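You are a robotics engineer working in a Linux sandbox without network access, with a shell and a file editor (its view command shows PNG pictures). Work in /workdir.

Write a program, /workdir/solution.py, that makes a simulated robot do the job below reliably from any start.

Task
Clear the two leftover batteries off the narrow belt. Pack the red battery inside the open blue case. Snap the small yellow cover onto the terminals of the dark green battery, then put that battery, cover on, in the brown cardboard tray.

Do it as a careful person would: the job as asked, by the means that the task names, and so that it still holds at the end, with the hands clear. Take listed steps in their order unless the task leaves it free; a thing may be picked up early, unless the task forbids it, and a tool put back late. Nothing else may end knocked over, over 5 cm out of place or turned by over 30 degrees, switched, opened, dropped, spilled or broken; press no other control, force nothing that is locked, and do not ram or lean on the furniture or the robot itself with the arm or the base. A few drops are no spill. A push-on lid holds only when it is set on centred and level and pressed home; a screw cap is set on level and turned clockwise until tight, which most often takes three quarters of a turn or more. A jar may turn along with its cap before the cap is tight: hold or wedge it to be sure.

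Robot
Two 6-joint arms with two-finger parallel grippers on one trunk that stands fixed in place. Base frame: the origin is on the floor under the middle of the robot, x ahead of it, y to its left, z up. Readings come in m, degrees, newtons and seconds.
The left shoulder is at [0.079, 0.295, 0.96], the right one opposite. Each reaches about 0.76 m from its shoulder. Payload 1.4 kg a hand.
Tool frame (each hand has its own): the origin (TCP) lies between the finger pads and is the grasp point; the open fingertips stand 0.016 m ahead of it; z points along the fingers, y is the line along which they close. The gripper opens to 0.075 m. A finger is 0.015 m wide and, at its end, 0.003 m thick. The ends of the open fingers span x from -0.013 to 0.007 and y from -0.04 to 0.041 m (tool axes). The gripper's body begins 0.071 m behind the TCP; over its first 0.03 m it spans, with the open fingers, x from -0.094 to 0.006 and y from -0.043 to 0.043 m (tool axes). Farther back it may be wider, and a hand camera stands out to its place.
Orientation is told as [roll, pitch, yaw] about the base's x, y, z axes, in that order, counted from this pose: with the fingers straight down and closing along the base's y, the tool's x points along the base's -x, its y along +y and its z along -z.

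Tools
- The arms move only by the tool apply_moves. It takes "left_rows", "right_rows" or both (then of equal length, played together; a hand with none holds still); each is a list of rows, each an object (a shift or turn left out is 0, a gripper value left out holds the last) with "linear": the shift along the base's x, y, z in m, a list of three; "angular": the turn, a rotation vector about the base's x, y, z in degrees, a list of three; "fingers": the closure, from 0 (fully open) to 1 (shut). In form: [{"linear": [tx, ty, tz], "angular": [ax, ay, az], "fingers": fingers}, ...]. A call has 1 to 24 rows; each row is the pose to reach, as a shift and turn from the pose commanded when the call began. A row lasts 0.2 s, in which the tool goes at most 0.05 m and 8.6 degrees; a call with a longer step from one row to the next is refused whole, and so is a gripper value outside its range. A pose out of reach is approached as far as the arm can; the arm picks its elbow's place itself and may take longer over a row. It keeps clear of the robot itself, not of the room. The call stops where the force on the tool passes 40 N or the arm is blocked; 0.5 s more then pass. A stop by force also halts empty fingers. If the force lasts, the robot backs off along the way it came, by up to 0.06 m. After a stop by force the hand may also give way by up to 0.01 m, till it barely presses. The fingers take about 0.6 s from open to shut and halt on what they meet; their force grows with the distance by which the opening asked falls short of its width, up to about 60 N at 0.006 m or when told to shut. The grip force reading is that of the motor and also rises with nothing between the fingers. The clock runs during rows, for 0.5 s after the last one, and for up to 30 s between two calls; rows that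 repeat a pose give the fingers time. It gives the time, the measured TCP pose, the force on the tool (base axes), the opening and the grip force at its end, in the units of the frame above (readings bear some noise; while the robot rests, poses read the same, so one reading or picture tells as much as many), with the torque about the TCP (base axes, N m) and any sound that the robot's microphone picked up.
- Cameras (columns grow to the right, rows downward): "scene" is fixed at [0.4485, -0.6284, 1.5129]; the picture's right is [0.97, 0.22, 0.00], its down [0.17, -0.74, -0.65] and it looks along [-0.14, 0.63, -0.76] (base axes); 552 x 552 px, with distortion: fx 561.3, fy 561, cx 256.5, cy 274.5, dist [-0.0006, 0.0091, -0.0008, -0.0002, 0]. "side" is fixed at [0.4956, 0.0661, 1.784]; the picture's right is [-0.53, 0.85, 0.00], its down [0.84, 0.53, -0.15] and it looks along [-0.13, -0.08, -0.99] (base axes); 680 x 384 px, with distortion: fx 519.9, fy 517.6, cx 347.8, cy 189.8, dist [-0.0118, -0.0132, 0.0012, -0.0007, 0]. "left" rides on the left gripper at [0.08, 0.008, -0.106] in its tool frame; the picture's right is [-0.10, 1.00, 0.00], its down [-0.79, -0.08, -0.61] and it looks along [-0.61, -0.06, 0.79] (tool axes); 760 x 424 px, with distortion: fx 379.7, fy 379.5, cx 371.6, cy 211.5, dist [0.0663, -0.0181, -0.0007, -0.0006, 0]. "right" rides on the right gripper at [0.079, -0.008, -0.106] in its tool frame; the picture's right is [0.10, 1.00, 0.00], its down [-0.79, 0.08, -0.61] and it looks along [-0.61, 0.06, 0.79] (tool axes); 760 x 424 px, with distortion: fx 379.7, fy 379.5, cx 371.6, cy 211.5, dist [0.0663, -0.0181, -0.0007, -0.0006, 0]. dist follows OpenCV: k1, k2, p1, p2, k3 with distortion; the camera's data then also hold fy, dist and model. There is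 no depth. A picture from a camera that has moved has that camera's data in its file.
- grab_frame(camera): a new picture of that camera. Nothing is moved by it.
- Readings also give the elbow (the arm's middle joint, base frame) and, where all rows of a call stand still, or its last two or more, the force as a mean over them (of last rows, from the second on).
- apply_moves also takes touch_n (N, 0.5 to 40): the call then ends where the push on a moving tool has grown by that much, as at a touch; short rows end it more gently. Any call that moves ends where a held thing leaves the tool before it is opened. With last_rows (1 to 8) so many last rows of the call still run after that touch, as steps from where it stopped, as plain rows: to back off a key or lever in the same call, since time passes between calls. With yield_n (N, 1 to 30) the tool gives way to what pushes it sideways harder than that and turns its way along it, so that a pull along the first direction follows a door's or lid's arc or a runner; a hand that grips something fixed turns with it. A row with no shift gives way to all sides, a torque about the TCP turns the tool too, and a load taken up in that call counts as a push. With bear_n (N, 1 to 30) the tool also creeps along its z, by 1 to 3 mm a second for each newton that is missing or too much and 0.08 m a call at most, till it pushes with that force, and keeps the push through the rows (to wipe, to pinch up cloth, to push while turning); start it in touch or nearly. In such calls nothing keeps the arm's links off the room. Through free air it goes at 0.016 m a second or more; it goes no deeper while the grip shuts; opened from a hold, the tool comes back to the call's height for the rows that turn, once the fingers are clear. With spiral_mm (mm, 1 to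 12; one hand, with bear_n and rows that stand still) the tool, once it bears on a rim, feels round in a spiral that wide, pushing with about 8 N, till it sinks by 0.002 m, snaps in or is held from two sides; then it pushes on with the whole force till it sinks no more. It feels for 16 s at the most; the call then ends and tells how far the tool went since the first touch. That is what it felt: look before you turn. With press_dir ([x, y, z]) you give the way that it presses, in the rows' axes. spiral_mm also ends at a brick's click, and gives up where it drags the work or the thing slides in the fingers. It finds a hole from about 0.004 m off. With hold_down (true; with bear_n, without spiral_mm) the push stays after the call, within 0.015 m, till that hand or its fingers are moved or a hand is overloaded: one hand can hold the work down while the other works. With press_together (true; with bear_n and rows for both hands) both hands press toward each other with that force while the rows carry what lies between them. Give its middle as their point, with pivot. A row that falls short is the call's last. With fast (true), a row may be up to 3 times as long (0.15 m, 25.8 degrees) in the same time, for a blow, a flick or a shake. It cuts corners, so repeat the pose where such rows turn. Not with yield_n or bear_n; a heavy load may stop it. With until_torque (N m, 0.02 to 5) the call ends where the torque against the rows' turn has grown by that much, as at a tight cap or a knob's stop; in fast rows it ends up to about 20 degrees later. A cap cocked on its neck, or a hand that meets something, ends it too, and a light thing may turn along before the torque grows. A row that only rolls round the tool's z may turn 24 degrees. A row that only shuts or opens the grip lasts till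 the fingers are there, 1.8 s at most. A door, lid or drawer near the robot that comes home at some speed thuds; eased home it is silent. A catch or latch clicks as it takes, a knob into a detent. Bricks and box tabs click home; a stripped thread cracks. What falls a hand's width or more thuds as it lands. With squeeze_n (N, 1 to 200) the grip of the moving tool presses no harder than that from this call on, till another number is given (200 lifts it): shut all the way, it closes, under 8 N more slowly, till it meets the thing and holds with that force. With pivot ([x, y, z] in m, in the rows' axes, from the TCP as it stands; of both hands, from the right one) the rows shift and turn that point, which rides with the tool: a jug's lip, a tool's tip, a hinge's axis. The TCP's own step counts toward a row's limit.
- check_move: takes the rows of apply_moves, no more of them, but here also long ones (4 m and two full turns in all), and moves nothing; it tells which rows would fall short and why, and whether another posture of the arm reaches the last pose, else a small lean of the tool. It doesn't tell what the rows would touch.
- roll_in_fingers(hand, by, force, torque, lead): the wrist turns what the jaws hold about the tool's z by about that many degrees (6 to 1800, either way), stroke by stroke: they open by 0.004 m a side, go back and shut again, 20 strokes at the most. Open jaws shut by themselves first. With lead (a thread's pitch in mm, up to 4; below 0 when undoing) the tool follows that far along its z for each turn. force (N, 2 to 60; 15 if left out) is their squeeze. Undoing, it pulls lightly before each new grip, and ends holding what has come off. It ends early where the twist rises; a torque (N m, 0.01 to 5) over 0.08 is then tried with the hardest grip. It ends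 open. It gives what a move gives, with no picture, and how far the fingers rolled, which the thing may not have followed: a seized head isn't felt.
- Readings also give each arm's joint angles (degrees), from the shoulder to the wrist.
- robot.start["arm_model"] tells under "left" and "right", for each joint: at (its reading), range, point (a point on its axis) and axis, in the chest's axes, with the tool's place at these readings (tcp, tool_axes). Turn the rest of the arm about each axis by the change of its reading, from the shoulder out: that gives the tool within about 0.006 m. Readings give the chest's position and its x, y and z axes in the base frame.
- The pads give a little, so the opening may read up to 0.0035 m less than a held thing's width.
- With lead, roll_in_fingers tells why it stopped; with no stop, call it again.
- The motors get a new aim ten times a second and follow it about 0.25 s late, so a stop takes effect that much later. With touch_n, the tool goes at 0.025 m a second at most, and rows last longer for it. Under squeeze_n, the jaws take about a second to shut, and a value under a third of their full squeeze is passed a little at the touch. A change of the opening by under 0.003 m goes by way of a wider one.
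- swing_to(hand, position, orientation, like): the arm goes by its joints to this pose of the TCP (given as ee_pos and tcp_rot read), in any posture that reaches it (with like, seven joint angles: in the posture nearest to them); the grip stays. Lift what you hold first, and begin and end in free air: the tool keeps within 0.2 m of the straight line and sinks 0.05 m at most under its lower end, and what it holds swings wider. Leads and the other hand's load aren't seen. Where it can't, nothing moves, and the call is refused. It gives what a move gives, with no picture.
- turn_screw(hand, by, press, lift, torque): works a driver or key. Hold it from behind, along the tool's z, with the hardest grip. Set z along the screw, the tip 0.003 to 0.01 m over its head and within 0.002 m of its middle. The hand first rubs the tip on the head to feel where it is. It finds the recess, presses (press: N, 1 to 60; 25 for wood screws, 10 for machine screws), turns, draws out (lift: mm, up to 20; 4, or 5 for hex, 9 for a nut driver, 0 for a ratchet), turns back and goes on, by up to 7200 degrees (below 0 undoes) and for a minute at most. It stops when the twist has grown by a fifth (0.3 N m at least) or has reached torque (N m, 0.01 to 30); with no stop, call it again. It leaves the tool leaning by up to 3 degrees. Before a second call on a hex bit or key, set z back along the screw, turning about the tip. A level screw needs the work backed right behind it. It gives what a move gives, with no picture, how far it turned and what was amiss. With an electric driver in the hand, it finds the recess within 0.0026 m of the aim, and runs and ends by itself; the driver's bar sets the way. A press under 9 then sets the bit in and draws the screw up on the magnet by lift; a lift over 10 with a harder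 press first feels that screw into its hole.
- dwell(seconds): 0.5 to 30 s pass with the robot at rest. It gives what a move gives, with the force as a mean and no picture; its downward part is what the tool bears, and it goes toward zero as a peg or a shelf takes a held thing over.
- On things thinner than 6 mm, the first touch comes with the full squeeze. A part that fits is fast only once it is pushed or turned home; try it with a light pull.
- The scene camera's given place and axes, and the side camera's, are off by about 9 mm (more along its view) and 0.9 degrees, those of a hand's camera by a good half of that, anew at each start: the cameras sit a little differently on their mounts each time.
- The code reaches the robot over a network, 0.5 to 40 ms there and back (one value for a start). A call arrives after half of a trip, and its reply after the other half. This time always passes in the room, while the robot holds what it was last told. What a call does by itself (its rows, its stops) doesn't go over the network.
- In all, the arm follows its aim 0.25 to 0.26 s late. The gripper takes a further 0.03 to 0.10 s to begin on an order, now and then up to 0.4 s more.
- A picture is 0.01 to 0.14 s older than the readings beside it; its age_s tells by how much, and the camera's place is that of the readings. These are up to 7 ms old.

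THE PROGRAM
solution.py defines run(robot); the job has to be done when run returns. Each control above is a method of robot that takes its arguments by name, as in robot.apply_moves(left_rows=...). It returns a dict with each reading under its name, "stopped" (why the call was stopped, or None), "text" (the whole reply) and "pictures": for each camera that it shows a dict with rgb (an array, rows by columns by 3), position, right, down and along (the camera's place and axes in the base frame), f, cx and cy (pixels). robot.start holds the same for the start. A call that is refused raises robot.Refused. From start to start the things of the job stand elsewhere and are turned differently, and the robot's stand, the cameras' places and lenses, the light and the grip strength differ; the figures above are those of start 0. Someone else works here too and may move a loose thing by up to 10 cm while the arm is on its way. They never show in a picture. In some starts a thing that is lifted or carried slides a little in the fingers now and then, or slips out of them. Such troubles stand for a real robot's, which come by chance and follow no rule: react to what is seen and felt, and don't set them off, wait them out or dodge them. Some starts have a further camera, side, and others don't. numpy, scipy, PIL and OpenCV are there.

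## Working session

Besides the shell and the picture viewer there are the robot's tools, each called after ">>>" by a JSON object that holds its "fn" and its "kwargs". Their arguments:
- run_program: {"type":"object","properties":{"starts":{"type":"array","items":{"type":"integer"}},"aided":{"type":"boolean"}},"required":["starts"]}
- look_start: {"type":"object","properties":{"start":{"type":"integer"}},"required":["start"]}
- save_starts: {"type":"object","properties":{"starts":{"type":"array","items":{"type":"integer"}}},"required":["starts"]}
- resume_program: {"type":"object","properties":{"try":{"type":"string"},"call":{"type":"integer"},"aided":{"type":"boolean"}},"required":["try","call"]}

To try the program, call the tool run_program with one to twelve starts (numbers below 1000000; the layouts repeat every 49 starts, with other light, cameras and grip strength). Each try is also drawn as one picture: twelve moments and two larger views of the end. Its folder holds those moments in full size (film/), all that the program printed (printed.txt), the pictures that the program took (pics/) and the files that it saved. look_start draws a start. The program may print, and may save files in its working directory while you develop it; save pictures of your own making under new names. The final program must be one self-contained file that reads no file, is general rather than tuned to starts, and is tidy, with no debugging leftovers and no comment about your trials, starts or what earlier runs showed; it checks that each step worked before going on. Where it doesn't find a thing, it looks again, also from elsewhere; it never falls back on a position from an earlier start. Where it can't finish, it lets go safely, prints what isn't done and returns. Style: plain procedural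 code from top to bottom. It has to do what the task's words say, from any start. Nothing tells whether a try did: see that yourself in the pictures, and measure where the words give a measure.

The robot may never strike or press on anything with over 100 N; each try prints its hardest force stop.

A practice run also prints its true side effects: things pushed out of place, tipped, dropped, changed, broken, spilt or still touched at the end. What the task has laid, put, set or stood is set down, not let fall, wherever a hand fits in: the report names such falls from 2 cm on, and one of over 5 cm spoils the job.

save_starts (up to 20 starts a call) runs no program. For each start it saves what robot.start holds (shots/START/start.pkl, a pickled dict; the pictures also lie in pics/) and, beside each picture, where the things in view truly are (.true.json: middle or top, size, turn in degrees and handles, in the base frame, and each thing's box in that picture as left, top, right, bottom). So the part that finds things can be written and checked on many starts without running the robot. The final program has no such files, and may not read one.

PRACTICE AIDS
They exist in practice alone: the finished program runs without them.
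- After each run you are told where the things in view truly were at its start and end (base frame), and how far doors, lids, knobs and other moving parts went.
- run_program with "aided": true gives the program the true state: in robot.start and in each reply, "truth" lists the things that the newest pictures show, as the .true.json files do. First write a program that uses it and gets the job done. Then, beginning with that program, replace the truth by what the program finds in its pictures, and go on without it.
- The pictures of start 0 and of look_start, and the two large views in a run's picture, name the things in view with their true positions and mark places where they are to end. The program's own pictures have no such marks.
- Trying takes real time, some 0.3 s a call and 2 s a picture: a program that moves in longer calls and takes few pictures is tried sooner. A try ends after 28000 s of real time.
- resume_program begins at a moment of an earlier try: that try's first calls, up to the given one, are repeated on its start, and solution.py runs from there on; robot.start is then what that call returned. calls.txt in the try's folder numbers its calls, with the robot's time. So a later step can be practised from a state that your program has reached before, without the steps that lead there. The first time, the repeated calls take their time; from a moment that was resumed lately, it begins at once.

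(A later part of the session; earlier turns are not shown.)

```bash
cd /workdir; cat src/a_geom.py src/b_belief.py; cat dev/t23.py; cat dev/mk.py
```

```text
"""Pack the red battery in its case, cap the green battery and stand it in the tray.

The hand cameras find each thing by colour and fit its outline. One Kalman filter turns these
fits into the things' poses and the arms' own errors. Poses are 4 x 4 matrices in the base frame,
in metres and radians.
"""
import re

import cv2
import numpy as np
from numpy.linalg import inv, norm
from scipy.ndimage import distance_transform_edt, gaussian_filter1d, map_coordinates
from scipy.spatial.transform import Rotation

MM = 0.001
DEG = np.pi / 180
X, Y, Z = np.eye(3)
HANDS = ("left", "right")


# ---------------------------------------------------------------- geometry

def shift(vector):
    vector = np.asarray(vector, float)
    pose = np.tile(np.eye(4), vector.shape[:-1] + (1, 1))
    pose[..., :3, 3] = vector
    return pose


def turn(axis, angle=1.0):
    vector = np.asarray(axis, float) * np.asarray(angle, float)[..., None]
    pose = np.tile(np.eye(4), vector.shape[:-1] + (1, 1))
    pose[..., :3, :3] = Rotation.from_rotvec(vector.reshape(-1, 3)).as_matrix().reshape(vector.shape + (3,))
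    return pose


def carried(pose, points):
    """Points given in the frame of a pose, told in the frame that the pose stands in."""
    return points @ np.swapaxes(pose[..., :3, :3], -1, -2) + pose[..., None, :3, 3]


def nudged(pose, step):
    """A pose turned about its own origin by step[:3] and shifted by step[3:]."""
    origin = pose[..., :3, 3]
    return shift(origin + step[..., 3:]) @ turn(step[..., :3]) @ shift(-origin) @ pose


def difference(pose, start):
    """The step that nudges start into pose."""
    spin = pose[..., :3, :3] @ np.swapaxes(start[..., :3, :3], -1, -2)
    spin = Rotation.from_matrix(spin.reshape(-1, 3, 3)).as_rotvec().reshape(spin.shape[:-1])
    return np.concatenate([spin, pose[..., :3, 3] - start[..., :3, 3]], -1)


def raised(pose, height):
    return shift(Z * height) @ pose


def prism(length, width, low, high, radius=0.0):
    """The corners of an upright box with rounded sides, from measures in mm."""
    corners = []
    for quarter, (sx, sy) in enumerate([(1, 1), (-1, 1), (-1, -1), (1, -1)]):
        for angle in (quarter + np.linspace(0, 1, 4 if radius else 1)) * np.pi / 2:
            x = sx * (length / 2 - radius) + radius * np.cos(angle)
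            y = sy * (width / 2 - radius) + radius * np.sin(angle)
            corners += [(x, y, low), (x, y, high)]
    return np.array(corners) * MM


def grid(*axes):
    return np.stack(np.meshgrid(*axes, indexing="ij"), -1).reshape(-1, len(axes))


# ---------------------------------------------------------------- the workplace

BELT_Z = 0.735
BELT_NAP = 1.6 * MM             # the belt's surface hides this much of what stands on it
ROOM_CORNER, ROOM_CELLS, CELL = np.array([0.3, -0.63, BELT_Z]), (170, 400), 3 * MM
CLUTTER_HEIGHT = 70 * MM        # assumed for anything on the belts that is no part of the job

# Convex parts about each thing's middle. "gap" is the dark slit behind the narrow belt.
SHAPE = {
    "tray": [prism(200.3, 159.9, -35, 35.4)],
    "case": [prism(128, 65.6, -13, 13, 4.4)],
    "gap": [prism(8.2, 760, 0, 0)],
    "green": [prism(25.45, 16.5, -24, 21.4, 1), prism(22, 9, 21.4, 24.4, 4)],
    "cover": [prism(26.3, 13.75, -6, -1), prism(15, 2.7, -1, 5.9)],
    "red": [prism(25.5, 17.7, -22.25, 22.25, 1.2)],
}
# Half the inner length and width of each container, and the thickness of its floor.
INSIDE = {"case": (np.array([60, 29]) * MM, 3 * MM), "tray": (np.array([94, 74]) * MM, 4.5 * MM)}
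WORDS = {"tray": "tray", "case": "case", "gap": "belt's edge", "green": "green battery", "cover": "cover",
         "red": "red battery"}
HOME = {"red": "case", "green": "tray"}
SEAT = shift(27.4 * MM * Z)     # the cover's place on the green battery
UPRIGHT, FLAT, ON_EDGE, TIPPED = np.eye(4), turn(X, 90 * DEG), turn(Y, 90 * DEG), turn(X, 129 * DEG)
# The ways in which each thing can lie, the usual one first.
RESTS = {
    "tray": [UPRIGHT], "case": [UPRIGHT], "gap": [UPRIGHT], "cover": [UPRIGHT, TIPPED, TIPPED.T, FLAT, FLAT.T],
    "green": [UPRIGHT, FLAT, ON_EDGE], "red": [FLAT, ON_EDGE, UPRIGHT],
}
SAFE_LEAN = {"cover": 47 * DEG, "green": 5 * DEG, "red": 30 * DEG}  # from which a thing settles on its usual side
# The mix of red, green and blue that falls off at a thing's rim, how far outside the true rim
# that shows (pixels), and how true to its shape the thing is.
RIM = {
    "fingers": ((-0.33, -0.34, -0.33), 0.0, 0.05 * MM),
    "tray": ((0.5, 0, -1), 0.1, 0.6 * MM),
    "case": ((-1, 0, 0.35), 0.25, 0.3 * MM),
    "gap": ((-0.33, -0.34, -0.33), 0.13, 0.4 * MM),
    "cover": ((0.18, 0.18, -1), -0.08, 0.06 * MM),
    "green": ((-1, 0.3, 0), 0.12, 0.1 * MM),
    "red": ((0, -0.5, -0.5), 0.0, 0.7 * MM),
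}
# The same for the cover against anything darker than the belt, and for the red battery against the case.
DARK_RIM = dict(RIM, cover=((0, 1, -1), 0.0, 0.1 * MM), red=((0.9, 0, -1), 0.0, 1.0 * MM))


def resting(name, poses, floor):
    """The same poses, lifted or lowered till the thing stands on the floor."""
    lowest = carried(poses, np.vstack(SHAPE[name]))[..., 2].min(-1)
    return shift(Z * (floor - lowest)[..., None]) @ poses


# ---------------------------------------------------------------- the arms

SHOULDER = {"left": np.array([0.06, 0.3, 0.96]), "right": np.array([0.06, -0.3, 0.96])}
UPPER_ARM, FOREARM, WRIST_DROP = 0.264, np.array([0.245, 0, 0.06]), 0.074
LINKS = [(0 * Z, Z), (0.02 * X, Y), (UPPER_ARM * Z, Y), (FOREARM, Y), (-WRIST_DROP * Z, X), (0 * Z, Z)]
FINGERS_DOWN = turn(Y, np.pi)
WRIST_TO_TOOL = FINGERS_DOWN @ shift([0.044, 0, 0.1663])
STIFFNESS = np.array([80, 80, 80, 10, 10, 10])  # of the joints, in N m a radian
FRICTION_LAG = np.array([0.2, 0.85, 0.45, 0.25, 0.35, 0.3]) * DEG    # how far a joint trails its command
DROOP = np.array([0, 0.25, 0, 0, 0, 0]) * DEG
CAMERA = np.array([80, 0, -106]) * MM
FULL_OPENING = 75 * MM
# A finger's outline as its camera sees it: x, y beyond the pad, z in the tool frame.
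FINGER = np.array([[6.88, 24.71, -53.47], [6.62, 7.51, -11.61], [6.55, 2.65, 16.26], [5.82, 0.01, 15.37],
                   [-4.36, 0.03, 15.38], [-17.1, 0.05, 1.27], [-52.64, 2.49, -37.72]]) * MM


def frames(hand, joints):
    """The poses of the six joints and, last, of the tool."""
    poses = [shift(SHOULDER[hand])]
    for index, (offset, axis) in enumerate(LINKS):
        poses.append(poses[-1] @ shift(offset) @ turn(axis, joints[..., index]))
    return poses[1:] + [poses[-1] @ WRIST_TO_TOOL]


def joints_for(hand, tool):
    """The joint angles, elbow up, for tool poses. Beyond reach the arm comes out stretched."""
    wrist = tool @ inv(WRIST_TO_TOOL)
    x, y, z = np.moveaxis(wrist[..., :3, 3] - SHOULDER[hand], -1, 0)
    swivel = np.arctan2(y, x)
    axes = turn(Z, -swivel) @ wrist
    pitch = np.arctan2(axes[..., 0, 2], axes[..., 2, 2])
    lean = -np.arcsin(np.clip(axes[..., 1, 2], -1, 1))
    roll = np.arctan2(axes[..., 1, 0], axes[..., 1, 1])
    out = np.hypot(x, y) - LINKS[1][0][0] + WRIST_DROP * np.sin(pitch)
    up = z + WRIST_DROP * np.cos(pitch)
    fore = norm(FOREARM)
    bend = np.arccos(np.clip((out**2 + up**2 - UPPER_ARM**2 - fore**2) / (2 * UPPER_ARM * fore), -1, 1))
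    shoulder = np.arctan2(out, up) - np.arctan2(fore * np.sin(bend), UPPER_ARM + fore * np.cos(bend))
    elbow = bend - np.arctan2(FOREARM[0], FOREARM[2])
    return np.stack([swivel, shoulder, elbow, pitch - shoulder - elbow, lean, roll], -1)


def torques(poses, point, force):
    """The torque about each joint of a force that acts at a point."""
    return np.array([pose[:3, :3] @ axis @ np.cross(point - pose[:3, 3], force)
                     for pose, (_, axis) in zip(poses, LINKS)])


def own_weight(poses):
    """Roughly the torques with which the arm's own weight bends its joints."""
    total = np.zeros(6)
    for link, mass in [(1, 1.5), (2, 1.0), (3, 0.7), (5, 0.7)]:
        middle = (poses[link][:3, 3] + poses[link + 1][:3, 3]) / 2
        total[:link + 1] += torques(poses, middle, -9.8 * mass * Z)[:link + 1]
    return total


# ---------------------------------------------------------------- what is known

# Each unknown is six numbers: errors of the joints, or a step away from a pose in ANCHOR.
ARM_DOUBT = {
    "offset": np.full(6, 2.2 * DEG),
    "backlash": np.array([0.05, 0.03, 0.03, 0.03, 0.05, 0.05]) * DEG,
    "sag": np.array([0, 0.15, 0.3, 1.0, 1.0, 0]) * DEG,
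    "play": np.array([0.04, 0.04, 0.04, 0.08, 0.08, 0.1]) * DEG,
    "stand": np.r_[0.2 * DEG, 0.2 * DEG, 0, 3 * MM, 3 * MM, 6 * MM],
    "mount": np.r_[np.full(3, 0.35 * DEG), np.full(3, 3.5 * MM)],
}
BACKLASH = np.array([0.14, 0.03, 0.03, 0.03, 0.03, 0.03]) * DEG
# How far a thing may shift in the fingers between two looks.
SLIDE = {name: np.r_[np.array([0.2, twist, 0.2]) * DEG, np.array([out / 2, 0.1, out]) * MM]
         for name, twist, out in [("cover", 0.3, 0.2), ("green", 1.5, 1.8), ("red", 1.5, 1.5)]}
SEAT_DOUBT = np.r_[2 * DEG, 2 * DEG, 3 * DEG, 0.7 * MM, 0.7 * MM, 0.5 * MM]
UNKNOWNS = [(hand, part) for hand in HANDS for part in ARM_DOUBT] + list(SHAPE)
SLOT = {key: slice(6 * index, 6 * index + 6) for index, key in enumerate(UNKNOWNS)}

MEAN = np.zeros(6 * len(SLOT))
COVARIANCE = np.zeros((len(MEAN), len(MEAN)))
ANCHOR = {}     # thing: its pose in the frame of its holder
HOLDER = {}     # thing: the hand or the thing that holds it, or None
FOUND = set()   # the things whose place is not in doubt
FALLEN = set()  # the things that have slipped out and have not been set down since
ARM = {}        # hand: its latest readings and commands
CLICKS = []     # each "snap" of the cover going on, and each "pop" of its coming off
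UPSETS = []     # what has gone against expectation since the last survey
CLUTTER = np.zeros(ROOM_CELLS)  # above zero where the belt has looked covered by something unknown


def forget(key, doubt):
    slot = SLOT[key]
    MEAN[slot] = COVARIANCE[slot, :] = COVARIANCE[:, slot] = 0
    loosen(key, doubt)


def loosen(key, doubt):
    COVARIANCE[SLOT[key], SLOT[key]] += np.diag(np.square(doubt))


def snapshot():
    return MEAN.copy(), COVARIANCE.copy(), dict(ANCHOR), dict(HOLDER)


def restore(known):
    MEAN[:], COVARIANCE[:] = known[:2]
    for table, content in zip((ANCHOR, HOLDER), known[2:]):
        table.clear()
        table.update(content)


def spread(tilt, yaw, across, height):
    """Standard deviations of a pose, from degrees and mm."""
    return np.array([tilt * DEG, tilt * DEG, yaw * DEG, across * MM, across * MM, height * MM])


def believe(name, pose, doubt, holder=None):
    """Start afresh on a thing, which stands at this pose or is held there."""
    HOLDER[name] = holder
    ANCHOR[name] = inv(pose_of(holder)) @ pose
    forget(name, doubt)


def read_pose(reply, hand):
    spin = Rotation.from_euler("xyz", reply[hand + "_tcp_rot"], degrees=True).as_rotvec()
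    return shift(reply[hand + "_ee_pos"]) @ turn(spin) @ FINGERS_DOWN


def take_readings(reply):
    CLICKS.extend(re.findall("snap|pop", str(reply.get("heard"))))
    for hand, arm in ARM.items():
        joints = joints_for(hand, read_pose(reply, hand))
        moved = joints - arm["joints"]
        arm["slack"] = np.clip(arm["slack"] + moved / (0.15 * DEG), -1, 1)
        arm["weight"] = own_weight(frames(hand, joints))
        arm["joints"], arm["opening"] = joints, reply[hand + "_opening"]
        loosen((hand, "offset"), ARM_DOUBT["play"] * np.sqrt(norm(moved)))


def begin(start):
    for table in (ANCHOR, HOLDER, FOUND, FALLEN, ARM, CLICKS, UPSETS):
        table.clear()
    CLUTTER[:] = 0
    for hand in HANDS:
        tool, picture = read_pose(start, hand), start["pictures"][hand]
        camera = shift(picture["position"])
        camera[:3, :3] = np.transpose([picture["right"], picture["down"], picture["along"]])
        camera = nudged(tool, difference(camera, tool))
        ARM[hand] = {"aim": joints_for(hand, tool), "joints": joints_for(hand, tool), "slack": np.zeros(6),
                     "mount": inv(tool) @ camera, "tints": [], "stopped": False}
        for part, doubt in ARM_DOUBT.items():
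            forget((hand, part), doubt)
        MEAN[SLOT[hand, "backlash"]] = BACKLASH
    take_readings(start)


def joint_errors(hand, mean=MEAN):
    offset, backlash, sag, play = (mean[..., SLOT[hand, part]] for part in ("offset", "backlash", "sag", "play"))
    return offset + play + sag * ARM[hand]["weight"] - backlash * ARM[hand]["slack"]


def stand_error(hand, mean=MEAN):
    return nudged(shift(SHOULDER[hand]), mean[..., SLOT[hand, "stand"]]) @ shift(-SHOULDER[hand])


def tool_pose(hand, mean=MEAN):
    """Where the tool truly is, as against where its motors read it."""
    return stand_error(hand, mean) @ frames(hand, ARM[hand]["joints"] + joint_errors(hand, mean))[-1]


def camera_pose(hand, mean=MEAN):
    return tool_pose(hand, mean) @ nudged(ARM[hand]["mount"], mean[..., SLOT[hand, "mount"]])


def pose_of(name, mean=MEAN):
    """The pose of a thing or a hand; None stands for the base."""
    if name not in SHAPE:
        return tool_pose(name, mean) if name else np.eye(4)
    return pose_of(HOLDER[name], mean) @ nudged(ANCHOR[name], mean[..., SLOT[name]])


def load(holder):
    """All that a hand or a thing carries."""
    return [item for name in HOLDER if HOLDER[name] == holder for item in [name] + load(name)]


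def corners_of(name):
    """The corners of a thing and of all that it carries."""
    return np.vstack([carried(pose_of(item), part) for item in [name] + load(name) for part in SHAPE[item]])


def levelled(name, upward=None, lean=0.0):
    """A thing's turn once it has tipped onto the nearest side, or till an axis of it leans this much from upward."""
    pose = pose_of(name)
    if upward is None:
        upward = max([side * rest[2, :3] for rest in RESTS[name] for side in (1, -1)], key=pose[2, :3].dot)
    upward = pose[:3, :3] @ upward
    axis = np.cross(upward, Z)
    return turn(axis / (norm(axis) + 1e-12), np.arctan2(norm(axis), upward[2]) - lean) @ shift(-pose[:3, 3]) @ pose


def toppled(name):
    """Whether a thing lies on another side than its usual one."""
    return abs(pose_of(name)[2, :3] @ RESTS[name][0][2, :3]) < np.cos(20 * DEG)


def snapped():
    return CLICKS[-1:] == ["snap"]


def capped():
    return snapped() and HOLDER.get("cover") == "green"


def expected(hand, name, mean=MEAN):
    """A thing's pose in a hand's camera, and how it changes with each unknown."""
    means = mean + np.vstack([0 * mean, 1e-6 * np.eye(len(mean))])
    poses = inv(camera_pose(hand, means)) @ pose_of(hand if name == "fingers" else name, means)
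    return poses[0], difference(poses[1:], poses[0]).T / 1e-6


def fuse(hand, name, sighting, limit):
    """Take a sighting into the filter, unless it is more surprising than the limit."""
    change = np.zeros_like(MEAN)
    weight, slope = sighting["weight"], sighting["slope"]
    for _ in range(3):
        pose, effect = expected(hand, name, MEAN + change)
        cross = COVARIANCE @ effect.T
        damping = inv(np.eye(6) + weight @ effect @ cross)
        miss = difference(pose, sighting["pose"]) - effect @ change
        pull = damping @ (weight @ miss + slope)
        change = -cross @ pull
    miss = miss + effect @ change
    surprise = pull @ effect @ cross @ pull + miss @ weight @ miss + 2 * slope @ miss
    if surprise > limit:
        return False
    MEAN[:] += change
    narrowed = COVARIANCE - cross @ damping @ weight @ cross.T
    COVARIANCE[:] = (narrowed + narrowed.T) / 2
    return True


from lib import *
S=module();ims=[]
for dn in eval(sys.argv[1]):
  S.DN=list(dn)
  for k,c,p,rep,state in pictures('028_start130'):
    if k in (10,32,85):
        setstate(S,state);S.ARM[c]['tints']=[];v=S.examine(c,p());print(k,line(v));im=np.uint8(np.clip(v['rgb'],0,1)**.7*230)
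        for n,col in dict(red=(255,0,0),green=(0,255,0),cover=(255,255,0),tray=(255,128,0),case=(0,128,255)).items(): im[v['colour'][n]&(np.indices(im.shape[:2]).sum(0)%3==0)]=col
        ims.append(np.ascontiguousarray(im[:300,190:690,::-1]))
mont(ims,3,'m.png',None,None)
import sys,glob
src=''.join(open(f).read() for f in sorted(glob.glob('/workdir/src/[a-z]_*.py')))
for f in sys.argv[1:]: src+=open(f).read()
open('/workdir/solution.py','w').write(src.rstrip()+'\n');compile(src,'s','exec');print(src.count('\n'),'lines')
import dis,builtins,types
g={};code=compile(src,'s','exec');exec(code,g);used=set()
def walk(c):
    for i in dis.get_instructions(c):
        if i.opname in('LOAD_GLOBAL','LOAD_NAME'):
            used.add(i.argval)
            if i.argval not in g and not hasattr(builtins,i.argval): print('UNDEFINED',i.argval,c.co_name)
    for k in c.co_consts:
        if isinstance(k,types.CodeType): walk(k)
walk(code);print('unused',[n for n in g if n not in used and n[:2]!='__' and n!='run'])
```

```bash
cd /workdir; cat src/d_plan.py src/e_move.py
```

```text
# ---------------------------------------------------------------- planning

JOINT_LOW = np.array([-100, -60, -57, -176, -84, -116]) * DEG
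JOINT_HIGH = np.array([100, 110, 70, -6, 84, 116]) * DEG
GAPE = 16 * MM      # how much wider than a thing the fingers open to take it
LET_GO = {"red": 7 * MM, "green": GAPE, "cover": GAPE}      # and to leave it
DETOUR = 5          # the cost of setting a thing down on the way
HOVER = {"case": 46 * MM, "tray": 90 * MM, "green": 35 * MM}   # how high over its goal a thing is brought
YAWS = turn(Z, np.arange(0, 360, 15) * DEG)


class Setback(Exception):
    """A step did not work out; the job goes on from whatever a fresh look shows."""


def hand_at(place, heading, tilt=0.0):
    return shift(place) @ turn(Z, heading) @ turn(Y, -tilt) @ FINGERS_DOWN


def joints_at(hand, tool):
    """The readings at which the tool truly has these poses."""
    return joints_for(hand, inv(stand_error(hand)) @ tool) - joint_errors(hand)


def joint_room(joints):
    """How far the joints are from their limits. The elbow's angle counts half, as it gains little reach there."""
    return (np.minimum(joints - JOINT_LOW, JOINT_HIGH - joints) * [1, 1, 0.5, 1, 1, 1]).min(-1)


def within_reach(hand, tool):
    """The readings for a pose, with the tool leaning outward as far as the reach demands."""
    outward = (tool[:3, 3] - SHOULDER[hand]) * [1, 1, 0]
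    leans = np.outer(np.arange(0, 60) * DEG, np.r_[np.cross(outward, Z) / norm(outward), 0, 0, 0])
    joints = joints_at(hand, nudged(tool, leans))
    return joints[np.argmax(np.minimum(joint_room(joints), 0))]


def hand_points(opening):
    """Points all over the lower side of a hand, in its tool frame."""
    points = []
    for back in np.arange(0, 80, 10):
        for x in np.linspace(-min(6 + 0.9 * back, 80), 7, 2 + back // 15):
            points += [(x, side * (opening / MM / 2 + out), 16 - back)
                       for side in (-1, 1) for out in (0, np.interp(back, [0, 28, 70], [3, 8, 25]))]
    body = grid(np.linspace(-94, 6, 7), np.linspace(-55, 55, 8), [-68])
    camera = CAMERA / MM + grid([-12, 0, 12], [-30, -15, 0, 15, 30], [-12, 12])
    return np.vstack([points, body, camera]) * MM


def free_space(*ignored):
    """The distance from each cell of the room above the belt to the nearest thing."""
    heights = CLUTTER_HEIGHT * cv2.morphologyEx(np.float32(CLUTTER > 0), cv2.MORPH_OPEN, np.ones((7, 7)))
    for name in SHAPE:
        if name in ANCHOR and name != "gap" and name not in ignored and not HOLDER[name]:
            solids = [corners_of(name)]
            if name in INSIDE:
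                solids.append(carried(pose_of(name), prism(*INSIDE[name][0] * 2 / MM, 0, 0)) * [1, 1, 0])
            for solid in solids:
                footprint = cv2.convexHull(np.int32((solid - ROOM_CORNER)[:, 1::-1] / CELL * 16))
                cv2.fillConvexPoly(heights, footprint, solid[:, 2].max() - BELT_Z, shift=4)
                cv2.polylines(heights, [footprint], True, solids[0][:, 2].max() - BELT_Z, shift=4)
    return distance_transform_edt(heights[..., None] <= np.arange(48) * CELL, CELL) - CELL / 2


def clearance(space, poses, points):
    """How near these points come to any thing, at each of the poses."""
    cells = np.rint((carried(poses, points) - ROOM_CORNER) / CELL).astype(int)
    return space[tuple(np.moveaxis(np.clip(cells, 0, np.array(space.shape) - 1), -1, 0))].min(-1)


def awkwardness(hand, tools, opening, space):
    """A cost for working at each tool pose; endless where it is out of reach or in something's way."""
    room = joint_room(joints_at(hand, tools))
    cost = np.full(room.shape, np.inf)
    usable = (room > 1.5 * DEG) & (tools[..., 2, 2] < -0.3)
    tools, points = tools[usable], hand_points(opening)
    room = np.minimum(room[usable], joint_room(joints_at(hand, raised(tools, 30 * MM))))
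    gap = np.minimum(clearance(space, tools, points),
                     carried(tools, points[points[:, 2] < -20 * MM])[..., 2].min(-1) - BELT_Z)
    tilt = -np.arcsin(tools[:, 2, 0])
    cost[usable] = (np.where(gap > 2 * MM, 12 * np.exp(-gap / (5 * MM)), np.inf)
                    + 3 * np.exp(-room / (6 * DEG)) + ((tilt - 10 * DEG) / (30 * DEG)) ** 2)
    return cost


def body_grips(name, pose):
    """The ways to take a resting thing by two sides: tool poses in its frame, and widths.

    A capped battery that stands is taken the narrowest way only, since the fingers would else pry the cover off.
    """
    bottom, top = np.sort(carried(pose, np.vstack(SHAPE[name]))[:, 2])[[0, -1]]
    lowest = bottom + (0 if name == "cover" else 3.5 * MM)
    ends = np.sort(carried(inv(pose_of(name)), corners_of(name)), axis=0)[[0, -1]]
    size, middle, grips, widths = ends[1] - ends[0], carried(pose, ends).mean(0), [], []
    axes = [axis for axis in np.argsort(size) if abs(pose[2, axis]) < 0.3]
    for axis in axes[:1] if load(name) and 2 not in axes else axes:
        for side, tilt in grid([0, np.pi], np.arange(-35, 61, 5) * DEG):
            heading = np.arctan2(-pose[0, axis], pose[1, axis]) + side
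            tool = hand_at([*middle[:2], top - 19 * MM], heading, tilt) @ shift(-8 * MM * Z)
            grips.append(inv(pose) @ raised(tool, max(lowest - carried(tool, FINGER)[:, 2].min(), 0)))
            widths.append(size[axis])
    return np.reshape(grips, (-1, 4, 4)), np.array(widths)


def rib_grips(name, pose):
    """The ways to take the cover by its rib, with the fingertips standing on its plate."""
    rib = SHAPE[name][-1]
    grips = np.array([hand_at(0 * Z, heading, tilt) @ shift([-3 * MM * np.sign(tilt), 0, -13 * MM])
                      for heading, tilt in grid([0, np.pi], np.arange(-30, 46, 5) * DEG)])
    grips = raised(grips, rib[:, 2].min() - carried(grips, FINGER)[..., 2].min(-1, keepdims=True))
    return grips, np.full(len(grips), np.ptp(rib[:, 1]))


def handling(poses, grips, widths, space, gape=GAPE):
    """The cost, by hand, pose and grip, of taking or leaving a thing at these poses."""
    cost = np.zeros((len(HANDS), len(poses), len(grips)))
    for index, hand in enumerate(HANDS):
        for width in set(widths):
            tools = poses[:, None] @ grips[widths == width]
            cost[index][:, widths == width] = awkwardness(hand, tools, width + gape, space)
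    return cost + (widths / (45 * MM)) ** 2


def taking_cost(name, ways, space):
    """The cost, by hand and grip, of taking a thing from where it is, with the camera's view of it free."""
    pose = pose_of(name)
    eyes = raised(pose @ ways[0], 20 * MM) @ shift(CAMERA)
    sight = clearance(space, np.eye(4), np.linspace(pose[:3, 3], eyes[:, :3, 3], 60, axis=1))
    return handling(pose[None], *ways, space)[:, 0] + 20 * (sight < 5 * MM)


def cheapest(poses, costs, count=240):
    order = np.argsort(costs)[:count]
    return poses[order], costs[order]


def belt_spots(name, rest):
    """Poses on the narrow belt, and a cost for crowding other things or the belt's edge there."""
    behind = pose_of("gap")[0, 3]
    places = grid(behind - np.arange(0.03, 0.16, 0.025), np.arange(-0.24, 0.25, 0.03), [0])
    places = [place for place in places if floor_under(name, place) == BELT_Z]
    poses = resting(name, (shift(places)[:, None] @ YAWS @ rest).reshape(-1, 4, 4), BELT_Z)
    gap = clearance(free_space(name), shift(poses[:, :3, 3] * [1, 1, 0]), np.zeros((1, 3)))
    edge = np.exp((behind - 0.155 - poses[:, 0, 3]) / 0.02)
    return poses[gap > 38 * MM], (8 * np.exp(-gap / (20 * MM)) + 0.5 * edge)[gap > 38 * MM]


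def berths(name, rest):
    """Poses in a battery's container, and a cost for coming near its walls."""
    box = HOME[name]
    half, floor = INSIDE[box]
    places = grid(*(np.linspace(-1, 1, 5)[:, None] * (half - 22 * MM)).T * 0.85, [0])
    poses = (shift(places)[:, None] @ YAWS @ rest).reshape(-1, 4, 4)
    gap = (half - abs(carried(poses, 1.05 * np.vstack(SHAPE[name]))[..., :2])).min((1, 2))
    heading = np.arctan2(pose_of(box)[1, 0], pose_of(box)[0, 0])
    poses = resting(name, shift(pose_of(box)[:3, 3]) @ turn(Z, heading) @ poses, BELT_Z + floor)
    return poses[gap > 4 * MM], 12 * np.exp(-gap[gap > 4 * MM] / (0.15 * half[1]))


def seats(batteries):
    """The cover's two poses on the green battery, for each pose of that."""
    return (batteries[..., None, :, :] @ turn(Z, np.array([0, np.pi])) @ SEAT).reshape(-1, 4, 4)


def capping_cost(batteries, *gone):
    """The cost of bringing the cover onto the green battery if that stands at these poses."""
    ways = rib_grips("cover", pose_of("cover"))
    cost = taking_cost("cover", ways, free_space("cover", *gone))[:, None]
    cost = cost + 2 * handling(seats(batteries), *ways, free_space("cover", "green"))
    return cost.min((0, 2)).reshape(-1, 2).min(1)


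def onward_cost(name, poses, goals, goal_costs):
    """The cost of bringing a thing in one go from each of these poses to the best goal."""
    ways, space = body_grips(name, poses[0]), free_space(name)
    leaving = (handling(goals, *ways, space, LET_GO[name]) + goal_costs[:, None]).min(1, keepdims=True)
    return (handling(poses, *ways, space) + leaving).min((0, 2))


def turning_cost(tools):
    """A slight preference, by hand, for tool poses that the hand is already over."""
    misses = np.array([difference(tools, tool_pose(hand)) for hand in HANDS])
    return 1 - np.exp(-norm(misses[..., :3], axis=-1) / (12 * DEG) - norm(misses[..., 3:5], axis=-1) / (20 * MM))


def best_grip(name, ways, goals, goal_costs):
    """The cost, hand, grip and width of the best way to take a thing to one of the goals."""
    pose = pose_of(name)
    grips, widths = ways(name, pose)
    cost = taking_cost(name, (grips, widths), free_space(name, HOLDER[name])) + turning_cost(pose @ grips)
    space = free_space(name, "green") if ways is rib_grips else free_space(name)
    cost += (handling(goals, grips, widths, space, LET_GO[name]) + goal_costs[:, None]).min(1)
    hand, grip = np.unravel_index(cost.argmin(), cost.shape)
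    return cost.min(), HANDS[hand], grips[grip], widths[grip]


def best_goal(hand, name, goals, goal_costs, space):
    """The goal at which the hand can best leave what it holds."""
    grip = inv(pose_of(name)) @ tool_pose(hand)
    cost = goal_costs + awkwardness(hand, goals @ grip, ARM[hand]["opening"] + LET_GO[name], space)
    cost += turning_cost(goals @ grip)[HANDS.index(hand)]
    if cost.min() == np.inf:
        raise Setback(f"the {hand} hand reaches no place for the {WORDS[name]}")
    return goals[cost.argmin()]


def route(hand, goal):
    """Joint angles up from here, across and down to the goal, high enough even if the load slides down."""
    start, space = tool_pose(hand), free_space()
    held = [carried(inv(start), corners_of(name) - slid * SLIDE[name][5] * Z) for name in load(hand) for slid in (0, 8)]
    points = np.vstack([hand_points(ARM[hand]["opening"]), *held])
    for height in np.arange(min(start[2, 3], goal[2, 3], BELT_Z + 0.17), BELT_Z + 0.18, 0.01):
        def lifted(tool):
            return within_reach(hand, raised(tool, max(height - tool[2, 3], 0)))
        across = np.linspace(lifted(start), lifted(goal), 9) + joint_errors(hand)
        across = np.array([lifted(tool) for tool in stand_error(hand) @ frames(hand, across)[-1]])
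        swept = frames(hand, np.linspace(across[:-1], across[1:], 5) + joint_errors(hand))[-1]
        if clearance(space, stand_error(hand) @ swept, points).min() > 14 * MM:
            break
    return [*across, within_reach(hand, goal)]


# ---------------------------------------------------------------- moving

PARKED = {"left": hand_at([0.3, 0.36, 0.98], 0), "right": hand_at([0.3, -0.36, 0.98], 0)}


def play(robot, hand, rows, **options):
    reply = robot.apply_moves(**{hand + "_rows": rows}, **options)
    take_readings(reply)
    if reply["stopped"] or "out of reach" in reply["text"]:
        for arm in ARM.values() if reply["stopped"] else [ARM[hand]]:
            arm["aim"] = arm["joints"]
        ARM[hand]["stopped"] = True
        raise Setback(reply["stopped"] or f"the {hand} arm fell short")


def renew_aim(robot, hand):
    """After a stop, command the arm to the pose it stands at, so that its commanded pose is known again."""
    reply = robot.dwell(seconds=0.5)
    ARM[hand]["stopped"] = False
    take_readings(robot.swing_to(hand=hand, position=reply[hand + "_ee_pos"], orientation=reply[hand + "_tcp_rot"],
                                 like=reply[hand + "_joint angles"]))
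    ARM[hand]["aim"] = joints_for(hand, read_pose(reply, hand))


def command(robot, hand, aims, stride, pause=1):
    """Lead the commanded pose through these joint angles, by at most stride a row."""
    arm = ARM[hand]
    aims = np.vstack([arm["aim"], aims])
    aims = np.linspace(aims[:-1], aims[1:], 6, axis=1).reshape(-1, 6)
    tools = frames(hand, aims)[-1]
    steps = difference(tools[1:], tools[:-1])
    rows = np.r_[0, np.cumsum(np.maximum(norm(steps[:, 3:], axis=1) / stride, norm(steps[:, :3], axis=1) / (7 * DEG)))]
    marks = np.r_[np.linspace(0, rows[-1], int(rows[-1]) + 2)[1:], np.full(pause, rows[-1])]
    aims = np.transpose([np.interp(marks, rows, angles) for angles in aims.T])
    for first in range(0, len(aims), 24):
        steps = difference(frames(hand, aims[first:first + 24])[-1], frames(hand, arm["aim"])[-1])
        play(robot, hand, [{"linear": step[3:].tolist(), "angular": (step[:3] / DEG).tolist()} for step in steps])
        arm["aim"] = aims[first + len(steps) - 1]


def drive(robot, hand, path, stride, pause=1):
    """Bring the joints along a path, commanding them ahead by as much as friction holds them back."""
    arm = ARM[hand]
    if joint_room(np.array(path)).min() < -2.5 * DEG:
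        raise Setback(f"the {hand} arm cannot reach that far")
    path = np.vstack([arm["joints"], path])
    lead, aims = arm["aim"] - arm["joints"], []
    for joints, step in zip(path[1:], np.diff(path, axis=0)):
        slack = np.maximum(FRICTION_LAG - np.sign(step) * (lead + DROOP), 0)
        lead = lead + np.sign(step) * slack * (1 - np.exp(-abs(step) / FRICTION_LAG))
        aims.append(joints + lead)
    command(robot, hand, aims, stride, pause)


def straight(robot, hand, goal):
    start = tool_pose(hand)
    step = difference(goal, start)
    parts = np.linspace(0, 1, 2 + int(norm(step[3:]) / (4 * MM)))[1:]
    drive(robot, hand, [within_reach(hand, nudged(start, part * step)) for part in parts], 10 * MM)


def lift(robot, hand, height):
    straight(robot, hand, raised(tool_pose(hand), height))


def travel(robot, hand, goal):
    """Go to a pose in free air, with the other hand out of the way."""
    for other in HANDS:
        if other != hand:
            park(robot, other)
    drive(robot, hand, route(hand, goal), (20 if load(hand) else 30) * MM, 2)


def park(robot, hand):
    if norm(difference(PARKED[hand], tool_pose(hand))[3:]) > 50 * MM:
        drive(robot, hand, route(hand, PARKED[hand]), 30 * MM)


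def steer(robot, hand, step):
    """Turn and shift the tool a little. The elbow rests, so that each other joint has a direction of its own."""
    joints = ARM[hand]["joints"]
    tools = frames(hand, joints + joint_errors(hand) + 1e-6 * np.diag([1, 1, 0, 1, 1, 1]))[-1]
    worth = np.array([0.02, 0.02, 0.02, 1, 1, 1])
    change = np.linalg.lstsq((difference(tools, tools[2]) * worth).T / 1e-6, step * worth, rcond=1e-6)[0]
    drive(robot, hand, [joints + change], 4 * MM)


def press(robot, hand, force):
    """Bear straight down with about this force, and with none to the sides."""
    poses = frames(hand, ARM[hand]["joints"] + joint_errors(hand))
    lead = torques(poses, (poses[-1] @ shift(20 * MM * Z))[:3, 3], -force * Z) / STIFFNESS
    lead[1] += FRICTION_LAG[1] * (force > 0)
    command(robot, hand, [ARM[hand]["joints"] + lead], 6 * MM)


def borne(hand):
    """Whether the arm is held up, or the wrist held back, by more than friction accounts for."""
    lag = ARM[hand]["aim"] - ARM[hand]["joints"]
    return lag[1] + 0.6 * min(lag[2], 0) > 1.6 * DEG or abs(lag[3:]).max() > 2.3 * DEG


def lower_to(robot, hand, goal, tolerance):
    """Come down to a pose inside a funnel, unless something bears the hand before that."""
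    if tool_pose(hand)[2, 3] - goal[2, 3] > 13 * MM and not borne(hand):
        straight(robot, hand, raised(goal, 5 * MM))
    for _ in range(20):
        miss = difference(goal, tool_pose(hand))
        aside, above = norm(miss[3:5]), -miss[5]
        if aside < tolerance and above < tolerance or borne(hand):
            return
        sink = np.clip(0.7 * above - 2 * max(aside - tolerance, 0), 0, 5 * MM)
        steer(robot, hand, np.r_[0.4 * miss[:3], 0.7 * miss[3:5], -sink])


def touch_down(robot, hand, goal):
    """Creep down, over a goal, till the hand sinks no further under a light push."""
    force = 0
    for _ in range(40):
        before = tool_pose(hand)
        if force:
            press(robot, hand, force)
        else:
            steer(robot, hand, np.r_[0, 0, 0, np.clip(0.6 * difference(goal, before)[3:5], -MM, MM), -1.5 * MM])
        force = force + 1 if before[2, 3] - tool_pose(hand)[2, 3] < (0.5 + 0.3 * force) * MM else 0
        if force > 2:
            return
    raise Setback(f"the {hand} hand feels nothing under it")


def set_fingers(robot, hand, opening):
    if abs(opening - ARM[hand]["opening"]) > 2 * MM:
        play(robot, hand, [{"fingers": float(np.clip(1 - opening / FULL_OPENING, 0, 1))}] * 3, squeeze_n=45)
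```

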